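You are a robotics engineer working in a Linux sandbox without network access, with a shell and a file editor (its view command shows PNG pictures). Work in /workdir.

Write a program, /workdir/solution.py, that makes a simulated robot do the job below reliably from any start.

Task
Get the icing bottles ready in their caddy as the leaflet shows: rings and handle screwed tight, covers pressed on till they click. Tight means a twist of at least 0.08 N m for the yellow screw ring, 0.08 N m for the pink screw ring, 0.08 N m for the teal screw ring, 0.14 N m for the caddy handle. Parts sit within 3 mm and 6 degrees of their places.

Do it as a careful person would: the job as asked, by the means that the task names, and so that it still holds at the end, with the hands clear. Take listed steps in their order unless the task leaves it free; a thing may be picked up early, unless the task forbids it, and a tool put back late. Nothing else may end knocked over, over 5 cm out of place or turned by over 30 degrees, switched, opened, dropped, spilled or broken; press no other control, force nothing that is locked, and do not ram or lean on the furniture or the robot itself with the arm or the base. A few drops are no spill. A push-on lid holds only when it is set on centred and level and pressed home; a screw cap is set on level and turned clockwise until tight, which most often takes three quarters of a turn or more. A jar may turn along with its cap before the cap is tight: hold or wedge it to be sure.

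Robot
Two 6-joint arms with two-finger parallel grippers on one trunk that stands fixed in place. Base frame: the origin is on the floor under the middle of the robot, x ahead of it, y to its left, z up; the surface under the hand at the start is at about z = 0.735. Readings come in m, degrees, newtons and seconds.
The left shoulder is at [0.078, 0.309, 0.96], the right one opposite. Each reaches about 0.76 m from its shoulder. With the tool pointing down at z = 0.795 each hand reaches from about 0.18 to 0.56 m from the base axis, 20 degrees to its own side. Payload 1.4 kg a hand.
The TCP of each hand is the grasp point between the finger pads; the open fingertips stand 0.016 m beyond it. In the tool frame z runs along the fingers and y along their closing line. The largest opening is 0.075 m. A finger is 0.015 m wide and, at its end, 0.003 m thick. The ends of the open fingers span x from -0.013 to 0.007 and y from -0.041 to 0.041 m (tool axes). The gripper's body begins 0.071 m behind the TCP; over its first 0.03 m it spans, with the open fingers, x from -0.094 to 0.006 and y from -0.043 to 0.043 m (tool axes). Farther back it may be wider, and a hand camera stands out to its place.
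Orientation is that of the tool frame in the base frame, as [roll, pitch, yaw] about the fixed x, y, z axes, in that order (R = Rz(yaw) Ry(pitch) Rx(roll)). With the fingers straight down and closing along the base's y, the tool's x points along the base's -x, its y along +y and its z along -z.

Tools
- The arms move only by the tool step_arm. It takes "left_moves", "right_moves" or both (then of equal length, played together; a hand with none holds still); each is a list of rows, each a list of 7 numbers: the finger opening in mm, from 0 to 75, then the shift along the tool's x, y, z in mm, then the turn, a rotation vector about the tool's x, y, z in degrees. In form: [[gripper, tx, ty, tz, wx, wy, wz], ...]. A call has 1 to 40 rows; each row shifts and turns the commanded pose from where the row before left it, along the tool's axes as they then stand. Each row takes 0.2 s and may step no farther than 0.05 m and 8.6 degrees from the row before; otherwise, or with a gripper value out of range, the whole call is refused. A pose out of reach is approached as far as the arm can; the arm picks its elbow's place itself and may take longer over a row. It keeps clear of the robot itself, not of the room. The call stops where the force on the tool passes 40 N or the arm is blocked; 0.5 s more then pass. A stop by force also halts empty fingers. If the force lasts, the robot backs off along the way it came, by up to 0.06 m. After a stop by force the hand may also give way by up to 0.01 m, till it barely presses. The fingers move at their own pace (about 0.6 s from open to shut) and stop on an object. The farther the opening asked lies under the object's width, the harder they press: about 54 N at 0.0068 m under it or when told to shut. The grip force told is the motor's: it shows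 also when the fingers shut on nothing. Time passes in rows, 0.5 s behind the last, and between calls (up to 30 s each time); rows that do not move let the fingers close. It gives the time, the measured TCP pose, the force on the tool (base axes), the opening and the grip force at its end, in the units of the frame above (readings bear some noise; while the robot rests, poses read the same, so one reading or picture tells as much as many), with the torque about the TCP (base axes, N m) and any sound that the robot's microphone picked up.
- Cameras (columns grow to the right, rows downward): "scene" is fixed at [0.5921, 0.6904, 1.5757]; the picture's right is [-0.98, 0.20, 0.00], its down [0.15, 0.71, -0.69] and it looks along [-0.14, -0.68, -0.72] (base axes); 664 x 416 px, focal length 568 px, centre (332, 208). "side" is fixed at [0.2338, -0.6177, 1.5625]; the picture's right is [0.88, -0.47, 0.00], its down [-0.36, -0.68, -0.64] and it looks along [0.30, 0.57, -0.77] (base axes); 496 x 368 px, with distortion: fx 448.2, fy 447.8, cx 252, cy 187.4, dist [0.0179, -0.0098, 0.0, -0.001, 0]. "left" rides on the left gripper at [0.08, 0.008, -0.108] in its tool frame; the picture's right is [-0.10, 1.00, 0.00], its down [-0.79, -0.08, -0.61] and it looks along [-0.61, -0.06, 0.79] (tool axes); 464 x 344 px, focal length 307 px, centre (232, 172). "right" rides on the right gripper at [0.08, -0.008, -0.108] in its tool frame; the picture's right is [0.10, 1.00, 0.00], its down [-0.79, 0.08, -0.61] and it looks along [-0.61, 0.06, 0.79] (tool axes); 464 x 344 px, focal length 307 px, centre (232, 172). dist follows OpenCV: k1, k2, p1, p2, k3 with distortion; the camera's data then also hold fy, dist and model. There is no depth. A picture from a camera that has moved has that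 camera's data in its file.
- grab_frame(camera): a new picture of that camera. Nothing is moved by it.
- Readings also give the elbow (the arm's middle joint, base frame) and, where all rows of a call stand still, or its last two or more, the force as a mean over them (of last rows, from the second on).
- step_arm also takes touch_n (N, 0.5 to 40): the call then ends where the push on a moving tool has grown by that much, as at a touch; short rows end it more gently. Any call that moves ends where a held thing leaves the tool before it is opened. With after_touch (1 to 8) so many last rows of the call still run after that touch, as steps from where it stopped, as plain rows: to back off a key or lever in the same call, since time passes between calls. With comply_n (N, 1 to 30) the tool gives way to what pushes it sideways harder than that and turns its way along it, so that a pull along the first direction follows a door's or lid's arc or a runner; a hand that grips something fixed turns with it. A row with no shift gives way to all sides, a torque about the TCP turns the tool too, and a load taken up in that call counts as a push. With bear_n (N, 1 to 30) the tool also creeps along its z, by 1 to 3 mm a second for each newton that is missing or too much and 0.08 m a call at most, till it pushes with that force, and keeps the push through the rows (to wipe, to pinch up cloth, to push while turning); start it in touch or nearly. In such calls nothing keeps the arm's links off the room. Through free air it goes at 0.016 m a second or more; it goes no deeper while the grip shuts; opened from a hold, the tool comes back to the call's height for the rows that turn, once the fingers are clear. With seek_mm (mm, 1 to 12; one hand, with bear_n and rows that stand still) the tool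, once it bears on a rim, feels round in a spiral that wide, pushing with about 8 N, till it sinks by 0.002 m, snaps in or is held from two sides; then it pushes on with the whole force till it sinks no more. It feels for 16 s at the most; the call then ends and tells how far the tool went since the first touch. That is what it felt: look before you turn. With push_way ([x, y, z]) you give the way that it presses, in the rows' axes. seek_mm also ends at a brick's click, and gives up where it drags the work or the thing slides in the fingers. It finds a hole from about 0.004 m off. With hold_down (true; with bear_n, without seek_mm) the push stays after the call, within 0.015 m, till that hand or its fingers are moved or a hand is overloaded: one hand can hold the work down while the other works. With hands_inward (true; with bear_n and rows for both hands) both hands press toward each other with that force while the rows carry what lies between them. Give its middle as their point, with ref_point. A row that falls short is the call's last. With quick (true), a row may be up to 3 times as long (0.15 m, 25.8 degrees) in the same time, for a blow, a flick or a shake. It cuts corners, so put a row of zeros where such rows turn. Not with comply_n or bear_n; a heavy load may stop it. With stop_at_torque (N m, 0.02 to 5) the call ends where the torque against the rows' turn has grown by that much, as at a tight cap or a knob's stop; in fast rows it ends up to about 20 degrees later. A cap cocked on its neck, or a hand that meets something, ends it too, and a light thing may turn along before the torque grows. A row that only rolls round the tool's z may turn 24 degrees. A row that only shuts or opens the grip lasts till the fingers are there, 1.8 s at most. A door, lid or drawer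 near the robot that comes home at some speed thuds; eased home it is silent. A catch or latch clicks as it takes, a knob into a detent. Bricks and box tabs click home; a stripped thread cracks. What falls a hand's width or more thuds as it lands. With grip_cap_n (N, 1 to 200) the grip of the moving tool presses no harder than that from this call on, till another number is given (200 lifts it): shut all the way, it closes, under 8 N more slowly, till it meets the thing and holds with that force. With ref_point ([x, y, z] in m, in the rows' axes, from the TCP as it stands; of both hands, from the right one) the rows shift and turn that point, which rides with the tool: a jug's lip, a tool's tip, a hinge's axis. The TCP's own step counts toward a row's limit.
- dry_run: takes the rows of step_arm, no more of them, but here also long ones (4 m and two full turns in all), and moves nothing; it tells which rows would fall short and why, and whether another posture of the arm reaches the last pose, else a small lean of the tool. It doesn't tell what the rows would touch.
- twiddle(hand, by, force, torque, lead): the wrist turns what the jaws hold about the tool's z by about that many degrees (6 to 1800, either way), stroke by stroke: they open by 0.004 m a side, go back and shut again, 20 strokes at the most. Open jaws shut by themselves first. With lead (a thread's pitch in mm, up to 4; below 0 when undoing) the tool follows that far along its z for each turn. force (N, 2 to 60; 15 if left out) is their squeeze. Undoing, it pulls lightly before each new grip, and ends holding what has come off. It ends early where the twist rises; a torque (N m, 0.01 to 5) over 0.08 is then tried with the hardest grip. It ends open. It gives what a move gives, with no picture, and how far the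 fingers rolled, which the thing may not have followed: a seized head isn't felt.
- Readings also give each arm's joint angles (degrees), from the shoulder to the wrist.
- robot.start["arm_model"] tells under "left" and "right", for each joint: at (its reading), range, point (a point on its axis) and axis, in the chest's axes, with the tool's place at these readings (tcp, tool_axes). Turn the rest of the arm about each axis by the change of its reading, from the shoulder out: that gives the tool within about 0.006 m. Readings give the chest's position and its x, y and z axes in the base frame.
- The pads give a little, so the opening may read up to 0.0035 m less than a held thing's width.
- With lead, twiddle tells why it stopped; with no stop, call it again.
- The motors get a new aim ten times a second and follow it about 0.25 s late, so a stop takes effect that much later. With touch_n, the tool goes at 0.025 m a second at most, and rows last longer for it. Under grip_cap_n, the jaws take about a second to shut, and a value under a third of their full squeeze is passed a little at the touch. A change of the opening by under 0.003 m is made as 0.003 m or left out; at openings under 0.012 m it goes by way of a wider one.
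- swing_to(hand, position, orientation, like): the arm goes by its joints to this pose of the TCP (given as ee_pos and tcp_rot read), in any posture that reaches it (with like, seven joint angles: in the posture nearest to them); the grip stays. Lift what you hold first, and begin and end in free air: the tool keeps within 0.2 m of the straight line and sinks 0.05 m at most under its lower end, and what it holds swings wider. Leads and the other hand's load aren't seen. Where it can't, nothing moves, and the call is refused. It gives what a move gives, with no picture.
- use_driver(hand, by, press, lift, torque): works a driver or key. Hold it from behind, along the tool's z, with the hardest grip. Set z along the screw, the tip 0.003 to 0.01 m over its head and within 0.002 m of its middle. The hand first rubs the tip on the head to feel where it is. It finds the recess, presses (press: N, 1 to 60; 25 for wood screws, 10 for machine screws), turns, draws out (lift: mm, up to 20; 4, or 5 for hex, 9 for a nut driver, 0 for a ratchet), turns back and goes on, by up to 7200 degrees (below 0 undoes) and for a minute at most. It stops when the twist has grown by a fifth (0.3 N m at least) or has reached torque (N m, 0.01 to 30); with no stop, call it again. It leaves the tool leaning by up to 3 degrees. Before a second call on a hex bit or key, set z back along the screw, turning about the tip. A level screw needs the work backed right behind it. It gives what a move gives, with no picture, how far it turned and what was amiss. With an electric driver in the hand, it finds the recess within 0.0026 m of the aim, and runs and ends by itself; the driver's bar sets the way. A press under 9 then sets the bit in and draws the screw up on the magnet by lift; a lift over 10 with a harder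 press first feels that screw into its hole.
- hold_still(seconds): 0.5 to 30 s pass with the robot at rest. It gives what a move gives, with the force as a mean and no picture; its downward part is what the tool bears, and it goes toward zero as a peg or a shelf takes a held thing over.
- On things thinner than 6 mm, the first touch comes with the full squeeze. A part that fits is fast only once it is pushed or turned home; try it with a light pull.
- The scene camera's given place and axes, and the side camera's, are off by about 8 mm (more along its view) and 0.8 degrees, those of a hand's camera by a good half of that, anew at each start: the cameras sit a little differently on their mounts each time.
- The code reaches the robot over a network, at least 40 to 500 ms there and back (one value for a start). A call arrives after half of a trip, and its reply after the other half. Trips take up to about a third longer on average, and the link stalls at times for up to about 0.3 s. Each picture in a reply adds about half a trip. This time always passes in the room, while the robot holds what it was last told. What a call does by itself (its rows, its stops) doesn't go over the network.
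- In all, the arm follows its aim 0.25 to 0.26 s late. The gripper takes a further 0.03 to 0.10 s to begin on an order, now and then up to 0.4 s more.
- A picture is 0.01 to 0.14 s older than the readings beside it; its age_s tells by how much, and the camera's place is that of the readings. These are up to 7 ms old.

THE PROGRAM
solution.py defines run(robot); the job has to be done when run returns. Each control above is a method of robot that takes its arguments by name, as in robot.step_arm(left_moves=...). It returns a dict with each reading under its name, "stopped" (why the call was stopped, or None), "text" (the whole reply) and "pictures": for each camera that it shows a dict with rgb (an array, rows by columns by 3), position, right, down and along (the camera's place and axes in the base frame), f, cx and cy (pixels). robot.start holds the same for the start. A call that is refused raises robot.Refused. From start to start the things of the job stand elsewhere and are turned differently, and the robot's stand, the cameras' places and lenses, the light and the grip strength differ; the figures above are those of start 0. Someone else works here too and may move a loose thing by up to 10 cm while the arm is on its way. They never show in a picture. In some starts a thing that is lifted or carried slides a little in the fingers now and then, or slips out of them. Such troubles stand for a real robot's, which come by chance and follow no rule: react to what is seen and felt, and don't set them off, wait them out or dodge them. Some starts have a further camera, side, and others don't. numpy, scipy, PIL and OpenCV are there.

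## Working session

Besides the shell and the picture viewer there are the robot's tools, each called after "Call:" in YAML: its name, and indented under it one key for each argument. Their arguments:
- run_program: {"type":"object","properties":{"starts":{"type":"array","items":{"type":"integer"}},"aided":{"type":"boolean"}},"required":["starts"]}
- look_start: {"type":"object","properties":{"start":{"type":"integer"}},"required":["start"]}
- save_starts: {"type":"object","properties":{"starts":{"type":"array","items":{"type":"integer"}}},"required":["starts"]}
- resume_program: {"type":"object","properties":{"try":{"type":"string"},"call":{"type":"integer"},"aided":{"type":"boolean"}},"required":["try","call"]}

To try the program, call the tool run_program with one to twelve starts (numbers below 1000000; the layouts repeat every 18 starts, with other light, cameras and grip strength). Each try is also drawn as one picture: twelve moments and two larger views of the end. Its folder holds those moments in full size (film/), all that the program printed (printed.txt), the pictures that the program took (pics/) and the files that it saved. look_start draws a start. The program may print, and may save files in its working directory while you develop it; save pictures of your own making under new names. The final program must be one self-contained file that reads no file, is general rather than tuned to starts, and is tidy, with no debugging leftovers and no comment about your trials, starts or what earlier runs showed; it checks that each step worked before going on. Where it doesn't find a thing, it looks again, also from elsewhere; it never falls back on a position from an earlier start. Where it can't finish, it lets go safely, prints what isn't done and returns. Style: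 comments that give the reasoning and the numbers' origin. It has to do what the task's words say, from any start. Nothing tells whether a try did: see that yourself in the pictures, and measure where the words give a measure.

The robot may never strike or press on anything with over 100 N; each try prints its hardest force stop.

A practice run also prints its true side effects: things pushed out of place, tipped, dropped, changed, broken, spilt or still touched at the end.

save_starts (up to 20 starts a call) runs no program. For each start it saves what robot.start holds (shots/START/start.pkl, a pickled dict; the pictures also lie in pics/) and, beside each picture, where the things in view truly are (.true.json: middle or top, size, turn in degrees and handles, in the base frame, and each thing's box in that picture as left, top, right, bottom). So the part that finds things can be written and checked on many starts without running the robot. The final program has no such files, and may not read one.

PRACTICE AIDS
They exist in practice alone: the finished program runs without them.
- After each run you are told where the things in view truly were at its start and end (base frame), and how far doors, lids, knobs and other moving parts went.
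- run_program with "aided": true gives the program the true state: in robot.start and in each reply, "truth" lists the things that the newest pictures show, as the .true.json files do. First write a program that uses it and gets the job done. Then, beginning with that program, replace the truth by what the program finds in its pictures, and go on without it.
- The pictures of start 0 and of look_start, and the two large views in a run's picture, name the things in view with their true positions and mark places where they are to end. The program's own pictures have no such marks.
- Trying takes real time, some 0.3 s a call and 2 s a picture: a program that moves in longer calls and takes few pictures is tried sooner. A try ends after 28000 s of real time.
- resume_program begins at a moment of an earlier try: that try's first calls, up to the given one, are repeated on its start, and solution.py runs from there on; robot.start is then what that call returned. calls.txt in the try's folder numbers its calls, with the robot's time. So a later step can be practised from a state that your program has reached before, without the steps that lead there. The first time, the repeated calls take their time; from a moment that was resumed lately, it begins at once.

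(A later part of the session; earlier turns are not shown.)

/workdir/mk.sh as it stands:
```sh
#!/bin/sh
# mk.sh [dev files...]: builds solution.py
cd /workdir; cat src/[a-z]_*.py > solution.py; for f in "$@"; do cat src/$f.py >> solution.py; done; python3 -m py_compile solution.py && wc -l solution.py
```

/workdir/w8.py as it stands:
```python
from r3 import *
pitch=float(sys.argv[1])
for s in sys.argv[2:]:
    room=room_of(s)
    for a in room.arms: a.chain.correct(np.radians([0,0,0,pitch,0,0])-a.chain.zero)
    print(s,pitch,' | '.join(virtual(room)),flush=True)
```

```bash
cd /workdir && cat src/g_survey.py && cat src/f_find.py
```

```text
# ---------------------------------------------------------------- getting to know the robot and the table

# How far the joints' zeros differ from their readings (deg), judged from fits at many starts of the robot.
JOINT_ERRORS = np.radians([0.6, 0.5, 0.9, 1.8, 1.5, 2.5])
KIT = ([("bottle", colour, 1) for colour in POCKETS] + [("brush", None, 1), ("handle", None, 1)]
       + [("ring", colour, 1) for colour in POCKETS] + [("cover", None, 3), ("nozzle", None, 3)])
# The least proof that counts as having found a part. Right finds mostly score twice this.
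ENOUGH = {"caddy": 0.3, "bottle": 0.2, "brush": 0.17, "handle": 0.25, "ring": 0.33, "cover": 0.33, "nozzle": 0.3}
CELL = 4 * MM


def cells_in(low, high, spacing):
    return np.column_stack(grid(np.arange(low[X], high[X], spacing), np.arange(low[Y], high[Y], spacing), TABLE_Z))


def in_order(arm, postures):
    """The postures, each time the one nearest to where the arm is."""
    postures = list(postures)
    while postures:
        yield postures.pop(int(np.argmin([np.abs(q - arm.q).max() for q in postures])))


def covering_views(room, cells, count, used=()):
    """For each free arm, postures whose pictures together show the cells well, each from several places and none as in used."""
    x, y, z, heading, lean = grid(np.arange(0.2, 0.6, 0.05), np.arange(-0.5, 0.51, 0.06), (0.95, 0.99, 1.04),
                                  np.arange(-75, 76, 25) * DEG, np.arange(-40, 21, 15) * DEG)
    options, cameras = [], []
    free = [arm for arm in room.arms if not arm.load]
    for arm in free:
        q = arm.chain.ik(shift(x, y, z) @ leaning(heading, lean))
        q = q[arm.chain.joint_room(q) > 5 * DEG]
        q = q[room.clearance(arm, q) > room.margin]
        options += [(arm, posture) for posture in q]
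        cameras.append(arm.chain.fk(q) @ arm.camera.local)
    cameras = np.vstack(cameras)
    eyes, Q = cameras[:, :3, 3], apply(inv(cameras), cells)
    u, v = np.moveaxis(Q[..., :2] / np.maximum(Q[..., 2:], MM) * 307, -1, 0)
    # Shut fingers hide a wedge that begins 40 pixels above the picture's middle.
    worth = (np.abs(u) < 210) & (np.abs(v) < 150) & (np.abs(u) > 0.66 * (v + 65))
    worth = worth * ramp(-norm(Q), -0.55, -0.3) * ramp((eyes[:, Z:] - TABLE_Z) / norm(Q), 0.4, 0.7)
    need, fresh, chosen = np.ones(len(cells)), np.ones(len(eyes)), []
    for eye in used:
        fresh *= 0.5 + 0.5 * ramp(norm(eyes - eye), 0.02, 0.08)
    for _ in range(count):
        best = (worth @ need ** 2 * fresh).argmax()
        need *= 1 - 0.5 * worth[best]
        fresh *= 0.4 + 0.6 * ramp(norm(eyes - eyes[best]), 0.02, 0.1)
        chosen.append(options[best])
    return {arm: [q for owner, q in chosen if owner is arm] for arm in free}


def look_over(room, cells, count, used=(), finger_pictures=None):
    """Pictures that show the cells. With finger_pictures, a few with the fingers apart are added to that list."""
    pictures = []
    for arm, postures in covering_views(room, cells, count, used).items():
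        openings = [] if finger_pictures is None else [60 * MM, 12 * MM, 28 * MM, 44 * MM, FULL_OPENING]
        for q in in_order(arm, postures):
            room.travel(arm, q)
            if openings:
                arm.set_fingers(openings.pop())
                finger_pictures.append((arm.snap(), arm.tool))
            if arm.opening > 0:
                arm.set_fingers(0)
            pictures.append(arm.snap())
    return pictures


def look_round(room, arm, target):
    """Seven pictures of a place from postures that differ as much as they can in every joint."""
    q, eyes = room.views(arm, target, 100, np.arange(0.24, 0.45, 0.03))
    distance = norm(eyes - target)
    zenith = np.arccos((eyes - target)[:, Z] / distance)
    chosen = []
    for _ in range(7):
        novelty = np.min([np.abs(q - old).sum(1) for old in chosen], 0) if chosen else -2 * zenith
        chosen.append(q[(3 * distance - 0.7 * novelty + 4 * np.maximum(zenith - 55 * DEG, 0)).argmin()])
    pictures = []
    for posture in in_order(arm, chosen):
        room.travel(arm, posture)
        pictures.append(arm.snap())
    return pictures


def caddy_in(pictures):
    """The caddy as the one picture that shows it best has it, or None."""
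    found = [entry for pic in pictures for entry in candidates([pic], "caddy", None, [])[:1]]
    score, caddy = max(found, key=lambda entry: entry[0], default=(0, None))
    return caddy if score > ENOUGH["caddy"] else None


def adjust(room, pairs, others, reaches):
    """Fit the arms' and cameras' errors together with the parts' places."""
    for arm in room.arms:
        arm.chain.sigma = JOINT_ERRORS
        arm.camera.expect(2, 0.4)
    support = fit(pairs + room.finger_pairs, others, reaches)
    for arm in room.arms:
        arm.chain.sigma = np.zeros(6)
        arm.camera.expect()
    return support[:len(pairs)]


def sighting(pic, caddy):
    """The pixel at which the caddy's middle truly shows, from the shift of its outline that best encloses brown."""
    P, N, K = outline(pic, caddy)
    uv, N = pic.project(apply(caddy.T, P[K == 0]))[0], N[K == 0]
    moves = np.column_stack(grid(*[np.arange(-100, 101, 4)] * 2))
    score = sum(np.sign(inset) * shows(pic, "brown", uv - inset * N + moves[:, None]).sum(1) for inset in (-12, -5, 5, 12))
    return pic.project(caddy.middle)[0] + moves[score.argmax()]


def adjust_roughly(room, views, caddy):
    """Bring the caddy's middle to where it shows. The joints may be off by more than a fit to edges can make up."""
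    spot, seen = caddy.parent.local, np.array([sighting(pic, caddy) for pic in views])

    def misses(errors):
        for arm, own in zip(room.arms, errors[2:].reshape(2, 6)):
            arm.chain.correct(own * JOINT_ERRORS - arm.chain.zero)
        caddy.parent.local = shift(*errors[:2] * 0.03) @ spot
        # A sighting is good to about 4 pixels, or else quite wrong.
        miss = (np.array([pic.project(caddy.middle)[0] for pic in views]) - seen) / 4
        return np.r_[(miss / (1 + norm(miss)[:, None] ** 2) ** 0.25).ravel(), errors]

    misses(least_squares(misses, np.zeros(14)).x)


def calibrate(room, pictures):
    """Find the caddy, and from it how each arm's joints are off. Returns the caddy and its pictures."""
    for _ in range(3):
        caddy = caddy_in(pictures[::-1][:30])
        target = caddy.middle if caddy else np.array([0.5, 0, TABLE_Z])
        views = [pic for arm in room.arms for pic in look_round(room, arm, target)]
        caddy, pictures = caddy_in(views), pictures + views
        if caddy:
            adjust_roughly(room, views, caddy)
            adjust_roughly(room, views, caddy)
            caddy = caddy_in(views)
        if caddy:
            caddy.parent.expect((30, 30, 0.3), (0, 0, 8))
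            support = adjust(room, [(pic, caddy) for pic in views], (), (20, 14, 10, 6, 6, 3, 2))
            if np.median(np.reshape([s.mean() if len(s) else 0 for s in support], (2, -1)), 1).min() > 0.27:
                caddy.parent.expect((4, 4, 0.3), (0, 0, 3))
                return caddy, views
    raise Trouble("the caddy was not found")


def best_views(pictures, part, others, count):
    seen = [pic for pic in pictures if in_sight(pic, part.middle[None], pic.hiders + [p for p in others if p is not part])[0]]
    return sorted(seen, key=lambda pic: norm(pic.eye - part.middle))[:count]


def find_kit(pictures, caddy):
    """The parts that the pictures show, the names of those they don't, and the places of finds that are in doubt."""
    parts, missing, doubtful = [caddy], [], []
    for kind, colour, count in KIT:
        # Things of another kit lie farther off, so of two likely finds the one nearer to the caddy is preferred.
        found = sorted(((score - max(0, norm(part.middle - caddy.middle) - 0.42), part)
                        for score, part in candidates(pictures, kind, colour, parts)), key=lambda entry: -entry[0])
        scores = [score for score, _ in found] + [0] * (count + 1)
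        if scores[count - 1] < 1.25 * max(ENOUGH[kind], scores[count]):
            doubtful += [part.middle for _, part in found[count - 1:count + 1]]
        say('  kit', kind, colour, ' '.join('%.2f' % s for s in scores[:count + 1]))
        taken = [part for score, part in found[:count] if score > ENOUGH[kind]]
        parts += taken
        missing += [Part(kind, colour).name] * (count - len(taken))
    return parts, missing, doubtful


def map_table(room, pictures):
    """Note where the table is free, and put posts where something stands that is no part of the job."""
    cells = cells_in(*WORK_AREA, CELL)
    shape = len(set(cells[:, X])), len(set(cells[:, Y]))
    bare = np.zeros(len(cells))
    for pic in pictures:
        uv, depth = pic.project(cells)
        bare = np.maximum(bare, shows(pic, "table", uv) * (depth > 0.1) * (depth < 0.7))
    posts = [post for part in room.parts if part.kind != "brush" for post in part.posts]
    under_parts = gap_to_posts(np.column_stack([cells, 0 * bare])[:, None], posts) < 10 * MM
    free = cv2.morphologyEx(((bare > 0.6) | under_parts).reshape(shape).astype(np.uint8), cv2.MORPH_CLOSE, np.ones((3, 3)))
    _, labels, stats, _ = cv2.connectedComponentsWithStats(cv2.morphologyEx(free, cv2.MORPH_OPEN, np.ones((5, 5))))
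    free = (labels == 1 + stats[1:, 4].argmax()).astype(np.uint8)
    room.free_table = CELL * cv2.distanceTransform(np.pad(free, 1), cv2.DIST_L2, 5)[1:-1, 1:-1]
    table = cv2.fillConvexPoly(0 * free, cv2.convexHull(cv2.findNonZero(np.uint8(room.free_table > 0.025))), 1)
    clutter = cv2.morphologyEx(cv2.dilate(table, np.ones((5, 5))) * (1 - free), cv2.MORPH_OPEN, np.ones((3, 3)))
    room.fixtures = []
    for contour in cv2.findContours(clutter, cv2.RETR_EXTERNAL, cv2.CHAIN_APPROX_SIMPLE)[0]:
        corners = WORK_AREA[0] + CELL * cv2.boxPoints(cv2.minAreaRect(contour))[:, ::-1]
        short, long = sorted(corners[[1, 3]] - corners[0], key=norm)
        middle, half = corners.mean(0), (long - unit(long) * norm(short) * 0.8) / 2
        # The leaflets lie behind the far wall. Of the rest the brush's stand is the tallest near the parts, at 36 mm.
        if middle[X] < 0.72:
            room.fixtures.append((*(middle - half), *(middle + half), norm(short) / 2 + CELL / 2, TABLE_Z + 0.038))


def survey(room):
    """Calibrate, find every part and map the table."""
    cells, room.finger_pairs = cells_in((0.2, -0.5), (0.79, 0.51), 0.03), []
    pictures = look_over(room, cells, 18, finger_pictures=room.finger_pairs)
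    for arm in room.arms:
        own = [pic for pic in pictures if pic.frame.frame is arm.camera]
        arm.gain = white_balance(own)
        for pic in own:
            pic.gain = np.float32(arm.gain)
    fit(room.finger_pairs, reaches=(30, 20, 12, 8, 5, 3, 2))
    caddy, views = calibrate(room, pictures)
    pictures += views
    for attempt in range(4):
        with held_fast(pic.frame.parent for pic in pictures):
            room.parts, missing, doubtful = find_kit(pictures, caddy)
        if attempt == 3 or not missing and (attempt or not doubtful):
            break
        if doubtful:
            pictures += look_over(room, np.array(doubtful), len(doubtful) + 2, [pic.eye for pic in pictures])
        if missing:
            pictures += look_over(room, cells, 10, [pic.eye for pic in pictures])
    pairs = [(pic, part) for part in room.parts for pic in best_views(pictures, part, room.parts, 14 if part is caddy else 5)]
    adjust(room, pairs, room.parts, (4, 3, 2))
    map_table(room, pictures)
    room.margin = 25 * MM
    return missing


# ---------------------------------------------------------------- finding parts in pictures

WORK_AREA = np.array([(0.12, -0.62), (0.86, 0.62)])


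def shows(pic, look, uv):
    return pick(pic.map(look), uv) / 255 * ((uv > 0) & (uv < pic.size - 1)).all(-1)


def marks_seen(pic, part, poses):
    """For each of many poses, 0 to 1: how well the picture bears out the part's marks."""
    return np.mean([shows(pic, look, pic.project(apply(poses, points))[0]).mean(1) for look, points in part.marks], 0)


def patches(pic, part, rest):
    """Places on the table where a patch in the picture has the colour and about the size of the part."""
    look, points = part.marks[0]
    points = apply(RESTS[part.kind][rest][0], points)
    size = norm(points[:, None] - points).max()
    mask = cv2.morphologyEx((pic.map(look) > 128).astype(np.uint8), cv2.MORPH_CLOSE, np.ones((3, 3)))
    _, _, stats, centres = cv2.connectedComponentsWithStats(mask)
    places = pic.on_level(centres, TABLE_Z + points[:, Z].mean())
    depth = pic.project(places)[1]
    span = stats[:, 2:4].max(1) * depth / pic.f / size
    good = ((stats[:, 4] >= 5) & (depth < 0.65) & (span > 0.35) & (span < 2.2)
            & (places[:, :2] > WORK_AREA[0]).all(1) & (places[:, :2] < WORK_AREA[1]).all(1))
    return places[good][in_sight(pic, places[good], pic.hiders)]


def guesses(pictures, part, rest, place):
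    """The few spots near a place where the part's marks fit best, each turned in a clearly different way."""
    local, period = RESTS[part.kind][rest]
    points = apply(local, part.marks[0][1])
    centre = points.mean(0)
    far = max(norm((apply(local, marks) - centre)[:, :2]).max() for _, marks in part.marks)
    steps = np.linspace(-1, 1, 11) * (0.006 + 0.15 * norm(points - centre).max())
    x, y, yaw = grid(place[X] + steps, place[Y] + steps, np.arange(0, period * DEG + 1e-6, min(15 * DEG, 0.005 / far)))
    spots = shift(x, y, TABLE_Z) @ turn(Z, yaw) @ shift(*-centre[:2])
    score = np.mean([marks_seen(pic, part, spots @ local) for pic in pictures], 0)
    enough, period = max(0.35, score.max() - 0.12), max(period, 1) * DEG
    for _ in range(4):
        best = score.argmax()
        if score[best] >= enough:
            yield spots[best]
        score = score * (np.abs(wrap(yaw - yaw[best], period)) > period / 9)


def proof(pic, part, support, others):
    """0 to 1: how well a picture agrees with the part's outline and with each of its marks, and shows the table round it."""
    P, N, _ = outline(pic, part, others)
    if len(P) < 16:
        return 0.0
    uv, depth = pic.project(apply(part.T, P))
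    beyond = uv + N * np.maximum(4, 4 * MM * pic.f / depth)[:, None]
    bare = in_sight(pic, pic.on_level(beyond, TABLE_Z), [part] + list(others) + pic.hiders)
    ground = np.max([shows(pic, look, beyond) for look in ["table", "glare"] + ["brown"] * (part.kind == "brush")], 0)
    around = (ground[bare].sum() + 1) / (bare.sum() + 2)
    marks = [shows(pic, look, pic.project(apply(part.T, points))[0]).mean() + 0.05 for look, points in part.marks]
    return (support.mean() * np.prod(marks) ** (1 / len(marks))) ** 0.5 * around


def stands_free(pictures, part, others):
    """0 to 1: whether the pictures together show bare table all round a part. That tells small parts from bits of big things."""
    line = np.vstack([lathe([(radius + 7 * MM, TABLE_Z)], 24, (x, y)) for x, y, _, radius in carried(part.T, part.balls)])
    posts = [post for each in [part] + list(others) for post in each.posts]
    line = line[gap_to_posts(np.column_stack([line, 0 * line[:, X]])[:, None], posts) > 6 * MM]
    bare = np.max([shows(pic, "table", pic.project(line)[0]) for pic in pictures], 0)
    return min(1, (bare.sum() + 1) / (0.9 * len(bare) + 1)) ** 2


def candidates(pictures, kind, colour, others, rests=(0,)):
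    """Every distinct thing in the pictures that might be such a part, as (proof, part), the best first."""
    found, probe = [], Part(kind, colour)
    for rest in rests:
        seen = [(pic, place) for pic in pictures for place in patches(pic, probe, rest)
                if not any(covers(other, place) for other in others)]
        seen.sort(key=lambda entry: norm(entry[0].eye - entry[1]))
        while seen:
            same = [norm(place - seen[0][1]) < 0.012 + 0.1 * probe.width for _, place in seen]
            group = [entry for entry, near in zip(seen, same) if near][:3]
            seen = [entry for entry, near in zip(seen, same) if not near]
            for spot in guesses([pic for pic, _ in group], probe, rest, np.mean([place for _, place in group], 0)):
                part = Part(kind, colour).lay(spot, rest)
                fit([(pic, part) for pic, _ in group], others, (6, 3))
                views = [pic for pic in pictures if in_sight(pic, apply(part.T, part.marks[0][1]), pic.hiders).mean() > 0.5]
                pairs = [(pic, part) for pic in sorted(views, key=lambda pic: norm(pic.eye - part.middle))[:6]]
                proofs = [proof(pic, part, support, others) for (pic, _), support in zip(pairs, fit(pairs, others, (3,)))]
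                free = stands_free(views, part, others) if views and kind not in ("caddy", "bottle", "brush") else 1
                found.append((free * np.mean(sorted(proofs)[-2:] or 0), part))
    distinct = []
    for score, part in sorted(found, key=lambda entry: -entry[0]):
        if all(norm(part.middle - old.middle) > 0.018 for _, old in distinct):
            distinct.append((score, part))
    return distinct


def covers(part, place):
    """Whether a place lies within the part's footprint. The brush's includes the near end of its stand."""
    stand = 34 * MM * (part.kind == "brush" and part.rest == 0)
    return gap_to_posts(np.array([[place[X], place[Y], TABLE_Z, 0]]), part.posts) < stand
```

```bash
cd /workdir && ./mk.sh spy go && cat r5.py && (time python3 r5.py 2 2>&1 | tail -5) & (cd /workdir; sleep 3; python3 w8.py 4 2 4 12 2>&1 | tail -5); wait
```

```text
2364 solution.py
from r3 import *
os.chdir('/workdir/tmp'); f=Fake(G,0); f.truth=None; f.r['time_s']=0; f.seen={}
room=room_of(sys.argv[1],f) if len(sys.argv)<4 else undump(glob.glob('/workdir/runs/%s/ck%02d_*'%(sys.argv[2],int(sys.argv[3])))[0],f); f.adopt(room)
def examine(room,pictures,parts,reaches=None):
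    pairs=[(p,b) for b in parts for p in pictures]; fit(pairs,room.parts,()); return {p:1 for p in parts}
G['examine']=examine; _fit=G['fit']; G['fit']=lambda pairs,others=(),reaches=():_fit(pairs,others,())
def grip(arm,width,sq): arm.set_fingers(width); return True
G['grip']=grip; f.r.update({h+'_grip_force':0 for h in('left','right')}); G['dump']=lambda *a:0; f.r['heard']='snap'
_sf=Arm.set_fingers
def set_fingers(arm,opening,**k): _sf(arm,arm.width if arm.load and opening==0 else opening,**k)
Arm.set_fingers=set_fingers
_stroke=G['stroke']
def stroke(arm,seat,angle):
    f.r[arm.hand+'_wrist_torque']=[0,0,0.5*(seat.turned>seat.thread)]; return _stroke(arm,seat,angle)
G['stroke']=stroke; G['Room']=lambda r:room; G['survey']=lambda r:[]; G['_log'][0]=open('/workdir/tmp/say%s.txt'%sys.argv[1],'w')
t=time.time(); G['_run'](f); print(f.t,f.n,time.time()-t)
Done: every part is in its place, screwed tight or clicked on.
2273.1000000001018 811 76.68401765823364
2 4.0 bo:2.0 l32>32 | bo:0.9 l12>12 | bo:1.8 l28>28 | no:2.1 l32>32 | no:0.7 l4>4 | no:1.1 r16>16 | ri:2.4 l40>40 | ri:1.9 r36>36 | ri:3.5 r48>48 | co:15.2 l54>54s0 l33>64 (18s) | co:5.8 r49>48 | co:3.1 r33>64 | ha:6.4 l16w12>13s0 l31w30>56 | br:1.0 l4>4
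4 4.0 bo:3.5 l48>48 | bo:1.5 l28>28 | bo:8.1 r64>64 | no:3.5 r44>44 | no:1.5 l28>28 | no:1.5 r28>28 | ri:4.2 r48>48 | ri:2.5 r40>40 | ri:1.6 r32>32 | co:7.4 r1>1s0 r33>64 (24s) | co:6.1 r3>3s0 r33>64 (17s) | co:10.6 r41w31>7s0 r33>64 (16s) | ha:5.7 l11w30>11s0 l31w30>56 | br:1.9 l16>16
12 4.0 bo:4.0 r52>52 | bo:0.7 l4>4 | bo:1.1 l16>16 | no:0.6 r4>4 | no:0.6 r12>12 | no:0.6 r0>0 | ri:1.1 r20>20 | ri:0.5 r4>4 | ri:0.6 r8>8 | co:6.2 r34>64 | co:6.8 r21>21s0 r33>64 (22s) | co:3.6 r33>64 | ha:5.6 l22w30>68 | br:1.0 l4>4
real	1m17.191s
user	1m15.295s
sys	0m0.174s
```

```bash
cd /workdir && cp -r src old/src_020 && ./mk.sh spy go
```

```text
2364 solution.py
```

Call:
run_program:
  starts: [300,301,302,303,304,305,306,307,308,309,310,311]

```text
start 300: the program ran to its end; ended at 2796 s after 1114 calls; force stops 0; side effects: none; picture: runs/022_start300/film.png
truly, at the start (base frame, m): bottle caddy middle [0.332, 0.055, 0.756], turned 63.0 degrees; yellow icing bottle middle [0.5, 0.26, 0.786], turned 151.0 degrees; piping nozzle middle [0.428, -0.252, 0.752], turned 38.0 degrees; pink icing bottle middle [0.522, 0.071, 0.786], turned 168.0 degrees; piping nozzle middle [0.531, -0.158, 0.752], turned 162.0 degrees; teal icing bottle middle [0.627, 0.027, 0.786], turned 156.0 degrees; piping nozzle middle [0.317, -0.284, 0.752], turned -115.0 degrees; nozzle brush middle [0.341, 0.245, 0.796], turned -90.0 degrees; yellow screw ring middle [0.308, -0.379, 0.743], turned -177.0 degrees; nozzle cover middle [0.42, -0.339, 0.746], turned 176.0 degrees; pink screw ring middle [0.275, -0.176, 0.743], turned -139.0 degrees; nozzle cover middle [0.481, -0.3, 0.746], turned 39.0 degrees; teal screw ring middle [0.585, -0.127, 0.743], turned -24.0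 degrees; nozzle cover middle [0.54, -0.04, 0.746], turned -110.0 degrees; caddy handle middle [0.381, 0.293, 0.747], turned 155.0 degrees; white guide ring middle [0.335, -0.47, 0.743], turned -90.0 degrees
truly, at the end (base frame, m): bottle caddy middle [0.332, 0.055, 0.756], turned 63.0 degrees; yellow icing bottle middle [0.334, 0.003, 0.794], turned 60.0 degrees; pink icing bottle middle [0.286, 0.079, 0.794], turned 61.0 degrees; piping nozzle middle [0.334, 0.003, 0.854], turned -118.0 degrees; teal icing bottle middle [0.376, 0.083, 0.794], turned 150.0 degrees; piping nozzle middle [0.286, 0.079, 0.854], turned -141.0 degrees; nozzle brush middle [0.392, 0.024, 0.799], turned -46.0 degrees; yellow screw ring middle [0.334, 0.003, 0.834], turned 53.0 degrees; nozzle cover middle [0.286, 0.079, 0.858], turned 161.0 degrees; pink screw ring middle [0.286, 0.079, 0.834], turned -92.0 degrees; nozzle cover middle [0.376, 0.082, 0.858], turned -113.0 degrees; teal screw ring middle [0.376, 0.083, 0.834], turned 123.0 degrees; nozzle cover middle [0.334, 0.003, 0.858], turned -178.0 degrees; caddy handle middle [0.332, 0.055, 0.847], turned -67.0 degrees; white guide ring middle [0.335, -0.47, 0.743], turned -90.0 degrees; purple wave ring middle [0.4, -0.535, 0.743], turned -90.0 degrees
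Done: every part is in its place, screwed tight or clicked on.

start 301: the program ran to its end; ended at 2556 s after 1109 calls; force stops 0; side effects: none; picture: runs/022_start301/film.png
truly, at the start (base frame, m): bottle caddy middle [0.493, 0.149, 0.756], turned -85.0 degrees; yellow icing bottle middle [0.356, 0.293, 0.786], turned 11.0 degrees; piping nozzle middle [0.328, 0.094, 0.752], turned 116.0 degrees; pink icing bottle middle [0.319, 0.193, 0.786], turned 111.0 degrees; piping nozzle middle [0.359, -0.011, 0.752], turned 169.0 degrees; teal icing bottle middle [0.322, 0.45, 0.786], turned -26.0 degrees; piping nozzle middle [0.636, 0.194, 0.752], turned 47.0 degrees; nozzle brush middle [0.391, 0.395, 0.796], turned -90.0 degrees; yellow screw ring middle [0.51, -0.247, 0.743], turned 89.0 degrees; nozzle cover middle [0.46, -0.051, 0.746], turned -99.0 degrees; pink screw ring middle [0.527, -0.15, 0.743], turned -3.0 degrees; nozzle cover middle [0.46, -0.101, 0.746], turned 147.0 degrees; teal screw ring middle [0.606, -0.115, 0.743], turned 8.0 degrees; nozzle cover middle [0.365, -0.175, 0.746], turned -14.0 degrees; caddy handle middle [0.65, 0.315, 0.747], turned 7.0 degrees; white guide ring middle [0.385, -0.32, 0.743], turned -90.0 degrees
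truly, at the end (base frame, m): bottle caddy middle [0.493, 0.149, 0.756], turned -85.0 degrees; yellow icing bottle middle [0.464, 0.192, 0.794], turned -178.0 degrees; piping nozzle middle [0.545, 0.154, 0.854], turned 149.0 degrees; pink icing bottle middle [0.545, 0.153, 0.794], turned -177.0 degrees; piping nozzle middle [0.471, 0.102, 0.854], turned 21.0 degrees; teal icing bottle middle [0.471, 0.102, 0.794], turned 3.0 degrees; piping nozzle middle [0.464, 0.192, 0.854], turned 74.0 degrees; nozzle brush middle [0.425, 0.144, 0.799], turned 45.0 degrees; yellow screw ring middle [0.464, 0.192, 0.834], turned -42.0 degrees; nozzle cover middle [0.545, 0.154, 0.858], turned 0.0 degrees; pink screw ring middle [0.545, 0.153, 0.834], turned 138.0 degrees; nozzle cover middle [0.471, 0.102, 0.858], turned 129.0 degrees; teal screw ring middle [0.471, 0.102, 0.834], turned 157.0 degrees; nozzle cover middle [0.464, 0.192, 0.858], turned 115.0 degrees; caddy handle middle [0.493, 0.149, 0.847], turned -163.0 degrees; white guide ring middle [0.385, -0.32, 0.743], turned -90.0 degrees
Done: every part is in its place, screwed tight or clicked on.

start 302: the program ran to its end; ended at 2673 s after 1138 calls; force stops 0; side effects: none; picture: runs/022_start302/film.png
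truly, at the start (base frame, m): bottle caddy middle [0.489, 0.088, 0.756], turned -94.0 degrees; yellow icing bottle middle [0.395, 0.232, 0.786], turned -71.0 degrees; piping nozzle middle [0.44, 0.341, 0.752], turned 3.0 degrees; pink icing bottle middle [0.611, 0.275, 0.786], turned -30.0 degrees; piping nozzle middle [0.698, 0.168, 0.752], turned 93.0 degrees; teal icing bottle middle [0.423, 0.462, 0.786], turned -63.0 degrees; piping nozzle middle [0.515, 0.342, 0.752], turned -100.0 degrees; nozzle brush middle [0.391, 0.395, 0.796], turned -90.0 degrees; yellow screw ring middle [0.587, -0.054, 0.743], turned 96.0 degrees; nozzle cover middle [0.309, 0.132, 0.746], turned -161.0 degrees; pink screw ring middle [0.472, -0.163, 0.743], turned 149.0 degrees; nozzle cover middle [0.671, -0.144, 0.746], turned -164.0 degrees; teal screw ring middle [0.415, -0.238, 0.743], turned -4.0 degrees; nozzle cover middle [0.413, -0.046, 0.746], turned 145.0 degrees; caddy handle middle [0.309, 0.261, 0.747], turned 72.0 degrees; white guide ring middle [0.385, -0.32, 0.743], turned -90.0 degrees
truly, at the end (base frame, m): bottle caddy middle [0.489, 0.089, 0.756], turned -94.0 degrees; yellow icing bottle middle [0.466, 0.136, 0.794], turned -96.0 degrees; piping nozzle middle [0.466, 0.135, 0.854], turned 158.0 degrees; pink icing bottle middle [0.541, 0.085, 0.794], turned -6.0 degrees; piping nozzle middle [0.459, 0.046, 0.854], turned 68.0 degrees; teal icing bottle middle [0.459, 0.046, 0.794], turned 84.0 degrees; piping nozzle middle [0.54, 0.085, 0.854], turned 71.0 degrees; nozzle brush middle [0.421, 0.094, 0.799], turned 45.0 degrees; yellow screw ring middle [0.466, 0.136, 0.834], turned -124.0 degrees; nozzle cover middle [0.54, 0.085, 0.858], turned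 173.0 degrees; pink screw ring middle [0.541, 0.085, 0.834], turned -70.0 degrees; nozzle cover middle [0.459, 0.046, 0.858], turned 145.0 degrees; teal screw ring middle [0.459, 0.046, 0.834], turned 89.0 degrees; nozzle cover middle [0.466, 0.135, 0.858], turned 105.0 degrees; caddy handle middle [0.489, 0.089, 0.847], turned 177.0 degrees; white guide ring middle [0.385, -0.32, 0.743], turned -90.0 degrees
Done: every part is in its place, screwed tight or clicked on.

start 303: the program ran to its end; ended at 2853 s after 1152 calls; force stops 0; side effects: none; picture: runs/022_start303/film.png
truly, at the start (base frame, m): bottle caddy middle [0.49, -0.065, 0.756], turned -90.0 degrees; yellow icing bottle middle [0.51, 0.231, 0.786], turned 29.0 degrees; piping nozzle middle [0.434, -0.282, 0.752], turned 115.0 degrees; pink icing bottle middle [0.67, 0.104, 0.786], turned -40.0 degrees; piping nozzle middle [0.495, -0.411, 0.752], turned 42.0 degrees; teal icing bottle middle [0.587, -0.275, 0.786], turned -176.0 degrees; piping nozzle middle [0.33, -0.184, 0.752], turned -121.0 degrees; nozzle brush middle [0.391, 0.195, 0.796], turned -90.0 degrees; yellow screw ring middle [0.63, -0.015, 0.743], turned 123.0 degrees; nozzle cover middle [0.427, -0.356, 0.746], turned -93.0 degrees; pink screw ring middle [0.587, -0.4, 0.743], turned -103.0 degrees; nozzle cover middle [0.339, -0.288, 0.746], turned -167.0 degrees; teal screw ring middle [0.42, -0.2, 0.743], turned 137.0 degrees; nozzle cover middle [0.642, -0.091, 0.746], turned 160.0 degrees; caddy handle middle [0.298, -0.011, 0.742], turned 112.0 degrees; white guide ring middle [0.385, -0.52, 0.743], turned -90.0 degrees
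truly, at the end (base frame, m): bottle caddy middle [0.49, -0.065, 0.756], turned -90.0 degrees; yellow icing bottle middle [0.464, -0.02, 0.794], turned -3.0 degrees; piping nozzle middle [0.465, -0.02, 0.854], turned 164.0 degrees; pink icing bottle middle [0.542, -0.065, 0.794], turned -3.0 degrees; piping nozzle middle [0.464, -0.11, 0.854], turned -109.0 degrees; teal icing bottle middle [0.464, -0.11, 0.794], turned 178.0 degrees; piping nozzle middle [0.542, -0.065, 0.854], turned 46.0 degrees; nozzle brush middle [0.422, -0.065, 0.799], turned 29.0 degrees; yellow screw ring middle [0.464, -0.02, 0.834], turned -113.0 degrees; nozzle cover middle [0.465, -0.02, 0.858], turned 60.0 degrees; pink screw ring middle [0.542, -0.065, 0.834], turned 52.0 degrees; nozzle cover middle [0.464, -0.11, 0.858], turned 150.0 degrees; teal screw ring middle [0.464, -0.11, 0.834], turned -17.0 degrees; nozzle cover middle [0.542, -0.065, 0.858], turned 178.0 degrees; caddy handle middle [0.49, -0.065, 0.847], turned -64.0 degrees; white guide ring middle [0.385, -0.52, 0.743], turned -90.0 degrees
Done: every part is in its place, screwed tight or clicked on.

start 304: the program ran to its end; ended at 3004 s after 1186 calls; force stops 0; side effects: none; picture: runs/022_start304/film.png
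truly, at the start (base frame, m): bottle caddy middle [0.531, 0.039, 0.756], turned -89.0 degrees; yellow icing bottle middle [0.547, 0.326, 0.786], turned -106.0 degrees; piping nozzle middle [0.486, 0.184, 0.752], turned 165.0 degrees; pink icing bottle middle [0.43, 0.236, 0.786], turned -104.0 degrees; piping nozzle middle [0.672, -0.16, 0.752], turned -109.0 degrees; teal icing bottle middle [0.379, -0.042, 0.786], turned -58.0 degrees; piping nozzle middle [0.693, 0.088, 0.752], turned -73.0 degrees; nozzle brush middle [0.441, 0.295, 0.796], turned -90.0 degrees; yellow screw ring middle [0.406, -0.19, 0.743], turned 159.0 degrees; nozzle cover middle [0.552, -0.347, 0.746], turned 117.0 degrees; pink screw ring middle [0.566, -0.169, 0.743], turned 172.0 degrees; nozzle cover middle [0.401, -0.358, 0.746], turned 173.0 degrees; teal screw ring middle [0.392, -0.119, 0.743], turned 138.0 degrees; nozzle cover middle [0.512, -0.19, 0.746], turned -171.0 degrees; caddy handle middle [0.653, 0.276, 0.747], turned -51.0 degrees; white guide ring middle [0.435, -0.42, 0.743], turned -90.0 degrees
truly, at the end (base frame, m): bottle caddy middle [0.531, 0.04, 0.756], turned -89.0 degrees; yellow icing bottle middle [0.505, 0.085, 0.794], turned -91.0 degrees; piping nozzle middle [0.583, 0.04, 0.854], turned 138.0 degrees; pink icing bottle middle [0.583, 0.041, 0.794], turned 180.0 degrees; piping nozzle middle [0.505, 0.085, 0.854], turned -69.0 degrees; teal icing bottle middle [0.505, -0.005, 0.794], turned -1.0 degrees; piping nozzle middle [0.506, -0.005, 0.854], turned -83.0 degrees; nozzle brush middle [0.463, 0.039, 0.799], turned -130.0 degrees; yellow screw ring middle [0.505, 0.085, 0.834], turned -44.0 degrees; nozzle cover middle [0.505, 0.085, 0.858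], turned 110.0 degrees; pink screw ring middle [0.583, 0.041, 0.834], turned -62.0 degrees; nozzle cover middle [0.583, 0.04, 0.858], turned 166.0 degrees; teal screw ring middle [0.505, -0.005, 0.834], turned -76.0 degrees; nozzle cover middle [0.506, -0.005, 0.858], turned 140.0 degrees; caddy handle middle [0.531, 0.04, 0.847], turned -163.0 degrees; white guide ring middle [0.435, -0.42, 0.743], turned -90.0 degrees
Done: every part is in its place, screwed tight or clicked on.

start 305: the program ran to its end; ended at 3030 s after 1165 calls; force stops 0; side effects: none; picture: runs/022_start305/film.png
truly, at the start (base frame, m): bottle caddy middle [0.507, -0.068, 0.756], turned -93.0 degrees; yellow icing bottle middle [0.695, 0.172, 0.786], turned -143.0 degrees; piping nozzle middle [0.384, -0.285, 0.752], turned -82.0 degrees; pink icing bottle middle [0.486, 0.077, 0.786], turned -83.0 degrees; piping nozzle middle [0.516, -0.31, 0.752], turned 55.0 degrees; teal icing bottle middle [0.29, -0.082, 0.786], turned 35.0 degrees; piping nozzle middle [0.386, -0.412, 0.752], turned 16.0 degrees; nozzle brush middle [0.341, 0.195, 0.796], turned -90.0 degrees; yellow screw ring middle [0.273, 0.009, 0.743], turned -168.0 degrees; nozzle cover middle [0.462, -0.208, 0.746], turned -115.0 degrees; pink screw ring middle [0.491, -0.439, 0.743], turned 73.0 degrees; nozzle cover middle [0.564, -0.223, 0.746], turned 156.0 degrees; teal screw ring middle [0.352, -0.206, 0.743], turned 167.0 degrees; nozzle cover middle [0.317, -0.378, 0.746], turned -169.0 degrees; caddy handle middle [0.524, 0.209, 0.747], turned 6.0 degrees; white guide ring middle [0.335, -0.52, 0.743], turned -90.0 degrees
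truly, at the end (base frame, m): bottle caddy middle [0.507, -0.068, 0.756], turned -94.0 degrees; yellow icing bottle middle [0.484, -0.021, 0.794], turned 175.0 degrees; piping nozzle middle [0.478, -0.111, 0.854], turned -125.0 degrees; pink icing bottle middle [0.559, -0.071, 0.794], turned -96.0 degrees; piping nozzle middle [0.484, -0.021, 0.854], turned -65.0 degrees; teal icing bottle middle [0.479, -0.111, 0.794], turned -96.0 degrees; piping nozzle middle [0.559, -0.071, 0.854], turned 94.0 degrees; nozzle brush middle [0.439, -0.064, 0.799], turned 26.0 degrees; yellow screw ring middle [0.484, -0.021, 0.834], turned -116.0 degrees; nozzle cover middle [0.478, -0.111, 0.858], turned -175.0 degrees; pink screw ring middle [0.559, -0.071, 0.834], turned -54.0 degrees; nozzle cover middle [0.484, -0.021, 0.858], turned 104.0 degrees; teal screw ring middle [0.479, -0.111, 0.834], turned 3.0 degrees; nozzle cover middle [0.559, -0.071, 0.858], turned 174.0 degrees; caddy handle middle [0.507, -0.068, 0.847], turned 155.0 degrees; white guide ring middle [0.335, -0.52, 0.743], turned -90.0 degrees
Done: every part is in its place, screwed tight or clicked on.

start 306: the program ran to its end; ended at 2424 s after 1086 calls; force stops 0; side effects: none; picture: runs/022_start306/film.png
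truly, at the start (base frame, m): bottle caddy middle [0.49, 0.035, 0.756], turned -90.0 degrees; yellow icing bottle middle [0.538, 0.288, 0.786], turned -37.0 degrees; piping nozzle middle [0.662, -0.21, 0.752], turned 56.0 degrees; pink icing bottle middle [0.642, 0.082, 0.786], turned 37.0 degrees; piping nozzle middle [0.633, 0.207, 0.752], turned 69.0 degrees; teal icing bottle middle [0.454, 0.198, 0.786], turned 18.0 degrees; piping nozzle middle [0.712, -0.298, 0.752], turned 48.0 degrees; nozzle brush middle [0.391, 0.295, 0.796], turned -90.0 degrees; yellow screw ring middle [0.597, -0.165, 0.743], turned -16.0 degrees; nozzle cover middle [0.351, -0.11, 0.746], turned 19.0 degrees; pink screw ring middle [0.394, -0.316, 0.743], turned -30.0 degrees; nozzle cover middle [0.421, -0.244, 0.746], turned 32.0 degrees; teal screw ring middle [0.433, -0.163, 0.743], turned -159.0 degrees; nozzle cover middle [0.485, -0.287, 0.746], turned 154.0 degrees; caddy handle middle [0.307, 0.151, 0.746], turned -128.0 degrees; white guide ring middle [0.385, -0.42, 0.743], turned -90.0 degrees
truly, at the end (base frame, m): bottle caddy middle [0.49, 0.035, 0.756], turned -90.0 degrees; yellow icing bottle middle [0.464, 0.08, 0.794], turned -2.0 degrees; piping nozzle middle [0.464, -0.01, 0.854], turned 86.0 degrees; pink icing bottle middle [0.542, 0.035, 0.794], turned 88.0 degrees; piping nozzle middle [0.542, 0.035, 0.854], turned 47.0 degrees; teal icing bottle middle [0.464, -0.01, 0.794], turned -2.0 degrees; piping nozzle middle [0.465, 0.08, 0.854], turned 87.0 degrees; nozzle brush middle [0.422, 0.035, 0.799], turned -140.0 degrees; yellow screw ring middle [0.464, 0.08, 0.834], turned 158.0 degrees; nozzle cover middle [0.542, 0.035, 0.858], turned 179.0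 degrees; pink screw ring middle [0.542, 0.035, 0.834], turned 75.0 degrees; nozzle cover middle [0.464, -0.01, 0.858], turned 108.0 degrees; teal screw ring middle [0.464, -0.01, 0.834], turned -43.0 degrees; nozzle cover middle [0.465, 0.08, 0.858], turned 124.0 degrees; caddy handle middle [0.49, 0.035, 0.847], turned -178.0 degrees; white guide ring middle [0.385, -0.42, 0.743], turned -90.0 degrees
Done: every part is in its place, screwed tight or clicked on.

start 307: the program ran to its end; ended at 2707 s after 1075 calls; force stops 0; side effects: none; picture: runs/022_start307/film.png
truly, at the start (base frame, m): bottle caddy middle [0.44, 0.035, 0.756], turned -90.0 degrees; yellow icing bottle middle [0.593, 0.101, 0.786], turned -18.0 degrees; piping nozzle middle [0.471, -0.196, 0.752], turned -153.0 degrees; pink icing bottle middle [0.424, -0.13, 0.786], turned -127.0 degrees; piping nozzle middle [0.239, -0.212, 0.752], turned -127.0 degrees; teal icing bottle middle [0.574, -0.069, 0.786], turned -88.0 degrees; piping nozzle middle [0.304, -0.107, 0.752], turned -91.0 degrees; nozzle brush middle [0.341, 0.295, 0.796], turned -90.0 degrees; yellow screw ring middle [0.296, 0.056, 0.743], turned 115.0 degrees; nozzle cover middle [0.471, -0.245, 0.746], turned -129.0 degrees; pink screw ring middle [0.35, -0.202, 0.743], turned -102.0 degrees; nozzle cover middle [0.263, -0.062, 0.746], turned 38.0 degrees; teal screw ring middle [0.395, -0.275, 0.743], turned -119.0 degrees; nozzle cover middle [0.54, -0.231, 0.746], turned 147.0 degrees; caddy handle middle [0.412, 0.2, 0.747], turned -8.0 degrees; white guide ring middle [0.335, -0.42, 0.743], turned -90.0 degrees
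truly, at the end (base frame, m): bottle caddy middle [0.44, 0.035, 0.756], turned -90.0 degrees; yellow icing bottle middle [0.415, 0.08, 0.794], turned -2.0 degrees; pink icing bottle middle [0.492, 0.035, 0.794], turned 177.0 degrees; teal icing bottle middle [0.414, -0.01, 0.794], turned -92.0 degrees; piping nozzle middle [0.415, 0.08, 0.854], turned 14.0 degrees; nozzle brush middle [0.373, 0.036, 0.799], turned 38.0 degrees; yellow screw ring middle [0.415, 0.08, 0.834], turned -29.0 degrees; nozzle cover middle [0.414, -0.009, 0.858], turned -161.0 degrees; pink screw ring middle [0.492, 0.035, 0.834], turned 104.0 degrees; nozzle cover middle [0.493, 0.035, 0.858], turned -171.0 degrees; teal screw ring middle [0.414, -0.01, 0.834], turned 49.0 degrees; nozzle cover middle [0.415, 0.08, 0.858], turned 107.0 degrees; caddy handle middle [0.44, 0.035, 0.847], turned -109.0 degrees; white guide ring middle [0.335, -0.42, 0.743], turned -90.0 degrees; purple wave ring middle [0.4, -0.485, 0.743], turned -90.0 degrees; black spacer middle [0.45, -0.4, 0.743], turned -90.0 degrees
Done: every part is in its place, screwed tight or clicked on.

start 308: the program ran to its end; ended at 2944 s after 1241 calls; force stops 0; side effects: none; picture: runs/022_start308/film.png
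truly, at the start (base frame, m): bottle caddy middle [0.54, 0.035, 0.756], turned -90.0 degrees; yellow icing bottle middle [0.469, 0.181, 0.786], turned -53.0 degrees; piping nozzle middle [0.339, 0.022, 0.752], turned 3.0 degrees; pink icing bottle middle [0.357, 0.185, 0.786], turned -158.0 degrees; piping nozzle middle [0.381, -0.01, 0.752], turned -84.0 degrees; teal icing bottle middle [0.62, 0.192, 0.786], turned 104.0 degrees; piping nozzle middle [0.389, 0.05, 0.752], turned 57.0 degrees; nozzle brush middle [0.441, 0.295, 0.796], turned -90.0 degrees; yellow screw ring middle [0.608, -0.296, 0.743], turned 62.0 degrees; nozzle cover middle [0.343, -0.121, 0.746], turned 36.0 degrees; pink screw ring middle [0.379, -0.242, 0.743], turned 173.0 degrees; nozzle cover middle [0.49, -0.232, 0.746], turned -112.0 degrees; teal screw ring middle [0.732, -0.207, 0.743], turned 177.0 degrees; nozzle cover middle [0.725, 0.048, 0.746], turned -112.0 degrees; caddy handle middle [0.625, 0.324, 0.746], turned 41.0 degrees; white guide ring middle [0.435, -0.42, 0.743], turned -90.0 degrees
truly, at the end (base frame, m): bottle caddy middle [0.54, 0.035, 0.756], turned -91.0 degrees; yellow icing bottle middle [0.514, 0.08, 0.794], turned -3.0 degrees; piping nozzle middle [0.591, 0.035, 0.854], turned 21.0 degrees; pink icing bottle middle [0.592, 0.035, 0.794], turned -92.0 degrees; piping nozzle middle [0.514, 0.08, 0.854], turned -61.0 degrees; teal icing bottle middle [0.513, -0.009, 0.794], turned 89.0 degrees; piping nozzle middle [0.513, -0.009, 0.854], turned 114.0 degrees; nozzle brush middle [0.472, 0.036, 0.799], turned -129.0 degrees; yellow screw ring middle [0.514, 0.08, 0.834], turned -133.0 degrees; nozzle cover middle [0.514, 0.08, 0.858], turned 109.0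 degrees; pink screw ring middle [0.592, 0.035, 0.834], turned -30.0 degrees; nozzle cover middle [0.513, -0.009, 0.858], turned 148.0 degrees; teal screw ring middle [0.513, -0.009, 0.834], turned -38.0 degrees; nozzle cover middle [0.591, 0.035, 0.858], turned -6.0 degrees; caddy handle middle [0.54, 0.035, 0.847], turned 124.0 degrees; white guide ring middle [0.435, -0.42, 0.743], turned -90.0 degrees
Done: every part is in its place, screwed tight or clicked on.

start 309: the program ran to its end; ended at 2530 s after 1110 calls; force stops 0; side effects: none; picture: runs/022_start309/film.png
truly, at the start (base frame, m): bottle caddy middle [0.427, 0.005, 0.756], turned -85.0 degrees; yellow icing bottle middle [0.338, 0.194, 0.786], turned -12.0 degrees; piping nozzle middle [0.494, 0.18, 0.752], turned 108.0 degrees; pink icing bottle middle [0.271, 0.083, 0.786], turned 63.0 degrees; piping nozzle middle [0.519, -0.311, 0.752], turned 51.0 degrees; teal icing bottle middle [0.419, 0.198, 0.786], turned 119.0 degrees; piping nozzle middle [0.564, 0.107, 0.752], turned -172.0 degrees; nozzle brush middle [0.341, 0.295, 0.796], turned -90.0 degrees; yellow screw ring middle [0.496, -0.147, 0.743], turned 180.0 degrees; nozzle cover middle [0.608, -0.079, 0.746], turned -95.0 degrees; pink screw ring middle [0.307, -0.264, 0.743], turned -118.0 degrees; nozzle cover middle [0.413, -0.181, 0.746], turned 24.0 degrees; teal screw ring middle [0.283, -0.072, 0.743], turned -73.0 degrees; nozzle cover middle [0.361, -0.177, 0.746], turned -4.0 degrees; caddy handle middle [0.604, 0.203, 0.747], turned 119.0 degrees; white guide ring middle [0.335, -0.42, 0.743], turned -90.0 degrees
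truly, at the end (base frame, m): bottle caddy middle [0.427, 0.006, 0.756], turned -85.0 degrees; yellow icing bottle middle [0.397, 0.048, 0.794], turned 3.0 degrees; piping nozzle middle [0.405, -0.042, 0.854], turned 81.0 degrees; pink icing bottle middle [0.479, 0.01, 0.794], turned -177.0 degrees; teal icing bottle middle [0.405, -0.042, 0.794], turned 3.0 degrees; piping nozzle middle [0.479, 0.01, 0.854], turned 175.0 degrees; nozzle brush middle [0.36, 0.0, 0.799], turned 44.0 degrees; yellow screw ring middle [0.397, 0.048, 0.834], turned -48.0 degrees; nozzle cover middle [0.479, 0.01, 0.858], turned 3.0 degrees; pink screw ring middle [0.479, 0.01, 0.834], turned -56.0 degrees; nozzle cover middle [0.397, 0.048, 0.858], turned 113.0 degrees; teal screw ring middle [0.405, -0.042, 0.834], turned -31.0 degrees; nozzle cover middle [0.405, -0.042, 0.858], turned 164.0 degrees; caddy handle middle [0.427, 0.006, 0.847], turned -127.0 degrees; white guide ring middle [0.335, -0.42, 0.743], turned -90.0 degrees; purple wave ring middle [0.4, -0.485, 0.743], turned -90.0 degrees
Done: every part is in its place, screwed tight or clicked on.

start 310: the program ran to its end; ended at 2971 s after 1356 calls; force stops 0; side effects: none; picture: runs/022_start310/film.png
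truly, at the start (base frame, m): bottle caddy middle [0.595, -0.001, 0.756], turned -92.0 degrees; yellow icing bottle middle [0.401, 0.09, 0.786], turned -66.0 degrees; piping nozzle middle [0.603, -0.281, 0.752], turned -31.0 degrees; pink icing bottle middle [0.445, -0.101, 0.786], turned -140.0 degrees; piping nozzle middle [0.425, -0.328, 0.752], turned 168.0 degrees; teal icing bottle middle [0.749, -0.152, 0.786], turned -137.0 degrees; piping nozzle middle [0.412, -0.016, 0.752], turned -32.0 degrees; nozzle brush middle [0.491, 0.245, 0.796], turned -90.0 degrees; yellow screw ring middle [0.629, -0.214, 0.743], turned -88.0 degrees; nozzle cover middle [0.524, -0.364, 0.746], turned 9.0 degrees; pink screw ring middle [0.491, -0.243, 0.743], turned -85.0 degrees; nozzle cover middle [0.668, -0.13, 0.746], turned 179.0 degrees; teal screw ring middle [0.458, -0.385, 0.743], turned -147.0 degrees; nozzle cover middle [0.579, -0.351, 0.746], turned -4.0 degrees; caddy handle middle [0.597, 0.164, 0.747], turned 15.0 degrees; white guide ring middle [0.485, -0.47, 0.743], turned -90.0 degrees
truly, at the end (base frame, m): bottle caddy middle [0.592, 0.0, 0.756], turned -98.0 degrees; yellow icing bottle middle [0.572, 0.048, 0.794], turned -10.0 degrees; piping nozzle middle [0.644, -0.007, 0.854], turned -20.0 degrees; pink icing bottle middle [0.644, -0.007, 0.794], turned -99.0 degrees; piping nozzle middle [0.56, -0.041, 0.854], turned -123.0 degrees; teal icing bottle middle [0.56, -0.042, 0.794], turned -100.0 degrees; piping nozzle middle [0.573, 0.048, 0.854], turned -5.0 degrees; nozzle brush middle [0.525, 0.009, 0.799], turned -128.0 degrees; yellow screw ring middle [0.572, 0.048, 0.834], turned 58.0 degrees; nozzle cover middle [0.56, -0.041,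 0.858], turned 133.0 degrees; pink screw ring middle [0.644, -0.007, 0.834], turned 93.0 degrees; nozzle cover middle [0.644, -0.007, 0.858], turned 142.0 degrees; teal screw ring middle [0.56, -0.042, 0.834], turned -9.0 degrees; nozzle cover middle [0.573, 0.048, 0.858], turned 101.0 degrees; caddy handle middle [0.592, 0.0, 0.847], turned 162.0 degrees; white guide ring middle [0.485, -0.47, 0.743], turned -90.0 degrees
Done: every part is in its place, screwed tight or clicked on.

start 311: the program ran to its end; ended at 2696 s after 1138 calls; force stops 0; side effects: none; picture: runs/022_start311/film.png
truly, at the start (base frame, m): bottle caddy middle [0.522, 0.12, 0.756], turned -84.0 degrees; yellow icing bottle middle [0.654, 0.314, 0.786], turned -9.0 degrees; piping nozzle middle [0.636, -0.086, 0.752], turned 26.0 degrees; pink icing bottle middle [0.336, 0.26, 0.786], turned 33.0 degrees; piping nozzle middle [0.311, 0.13, 0.752], turned 30.0 degrees; teal icing bottle middle [0.514, 0.27, 0.786], turned -67.0 degrees; piping nozzle middle [0.564, -0.202, 0.752], turned -117.0 degrees; nozzle brush middle [0.391, 0.345, 0.796], turned -90.0 degrees; yellow screw ring middle [0.662, -0.144, 0.743], turned -33.0 degrees; nozzle cover middle [0.339, -0.036, 0.746], turned -154.0 degrees; pink screw ring middle [0.317, -0.166, 0.743], turned 16.0 degrees; nozzle cover middle [0.475, -0.219, 0.746], turned -30.0 degrees; teal screw ring middle [0.514, -0.146, 0.743], turned -83.0 degrees; nozzle cover middle [0.491, -0.064, 0.746], turned 122.0 degrees; caddy handle middle [0.661, 0.128, 0.747], turned -92.0 degrees; white guide ring middle [0.385, -0.37, 0.743], turned -90.0 degrees
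truly, at the end (base frame, m): bottle caddy middle [0.522, 0.121, 0.756], turned -84.0 degrees; yellow icing bottle middle [0.492, 0.163, 0.794], turned 3.0 degrees; piping nozzle middle [0.501, 0.074, 0.854], turned 34.0 degrees; pink icing bottle middle [0.574, 0.125, 0.794], turned -176.0 degrees; piping nozzle middle [0.574, 0.126, 0.854], turned 73.0 degrees; teal icing bottle middle [0.5, 0.073, 0.794], turned 4.0 degrees; piping nozzle middle [0.492, 0.163, 0.854], turned -103.0 degrees; nozzle brush middle [0.454, 0.114, 0.799], turned 35.0 degrees; yellow screw ring middle [0.492, 0.163, 0.834], turned 128.0 degrees; nozzle cover middle [0.574, 0.126, 0.858], turned 136.0 degrees; pink screw ring middle [0.574, 0.125, 0.834], turned 178.0 degrees; nozzle cover middle [0.492, 0.163, 0.858], turned 114.0 degrees; teal screw ring middle [0.5, 0.073, 0.834], turned 38.0 degrees; nozzle cover middle [0.501, 0.074, 0.858], turned 80.0 degrees; caddy handle middle [0.522, 0.121, 0.847], turned -144.0 degrees; white guide ring middle [0.385, -0.37, 0.743], turned -90.0 degrees
Done: every part is in its place, screwed tight or clicked on.
```

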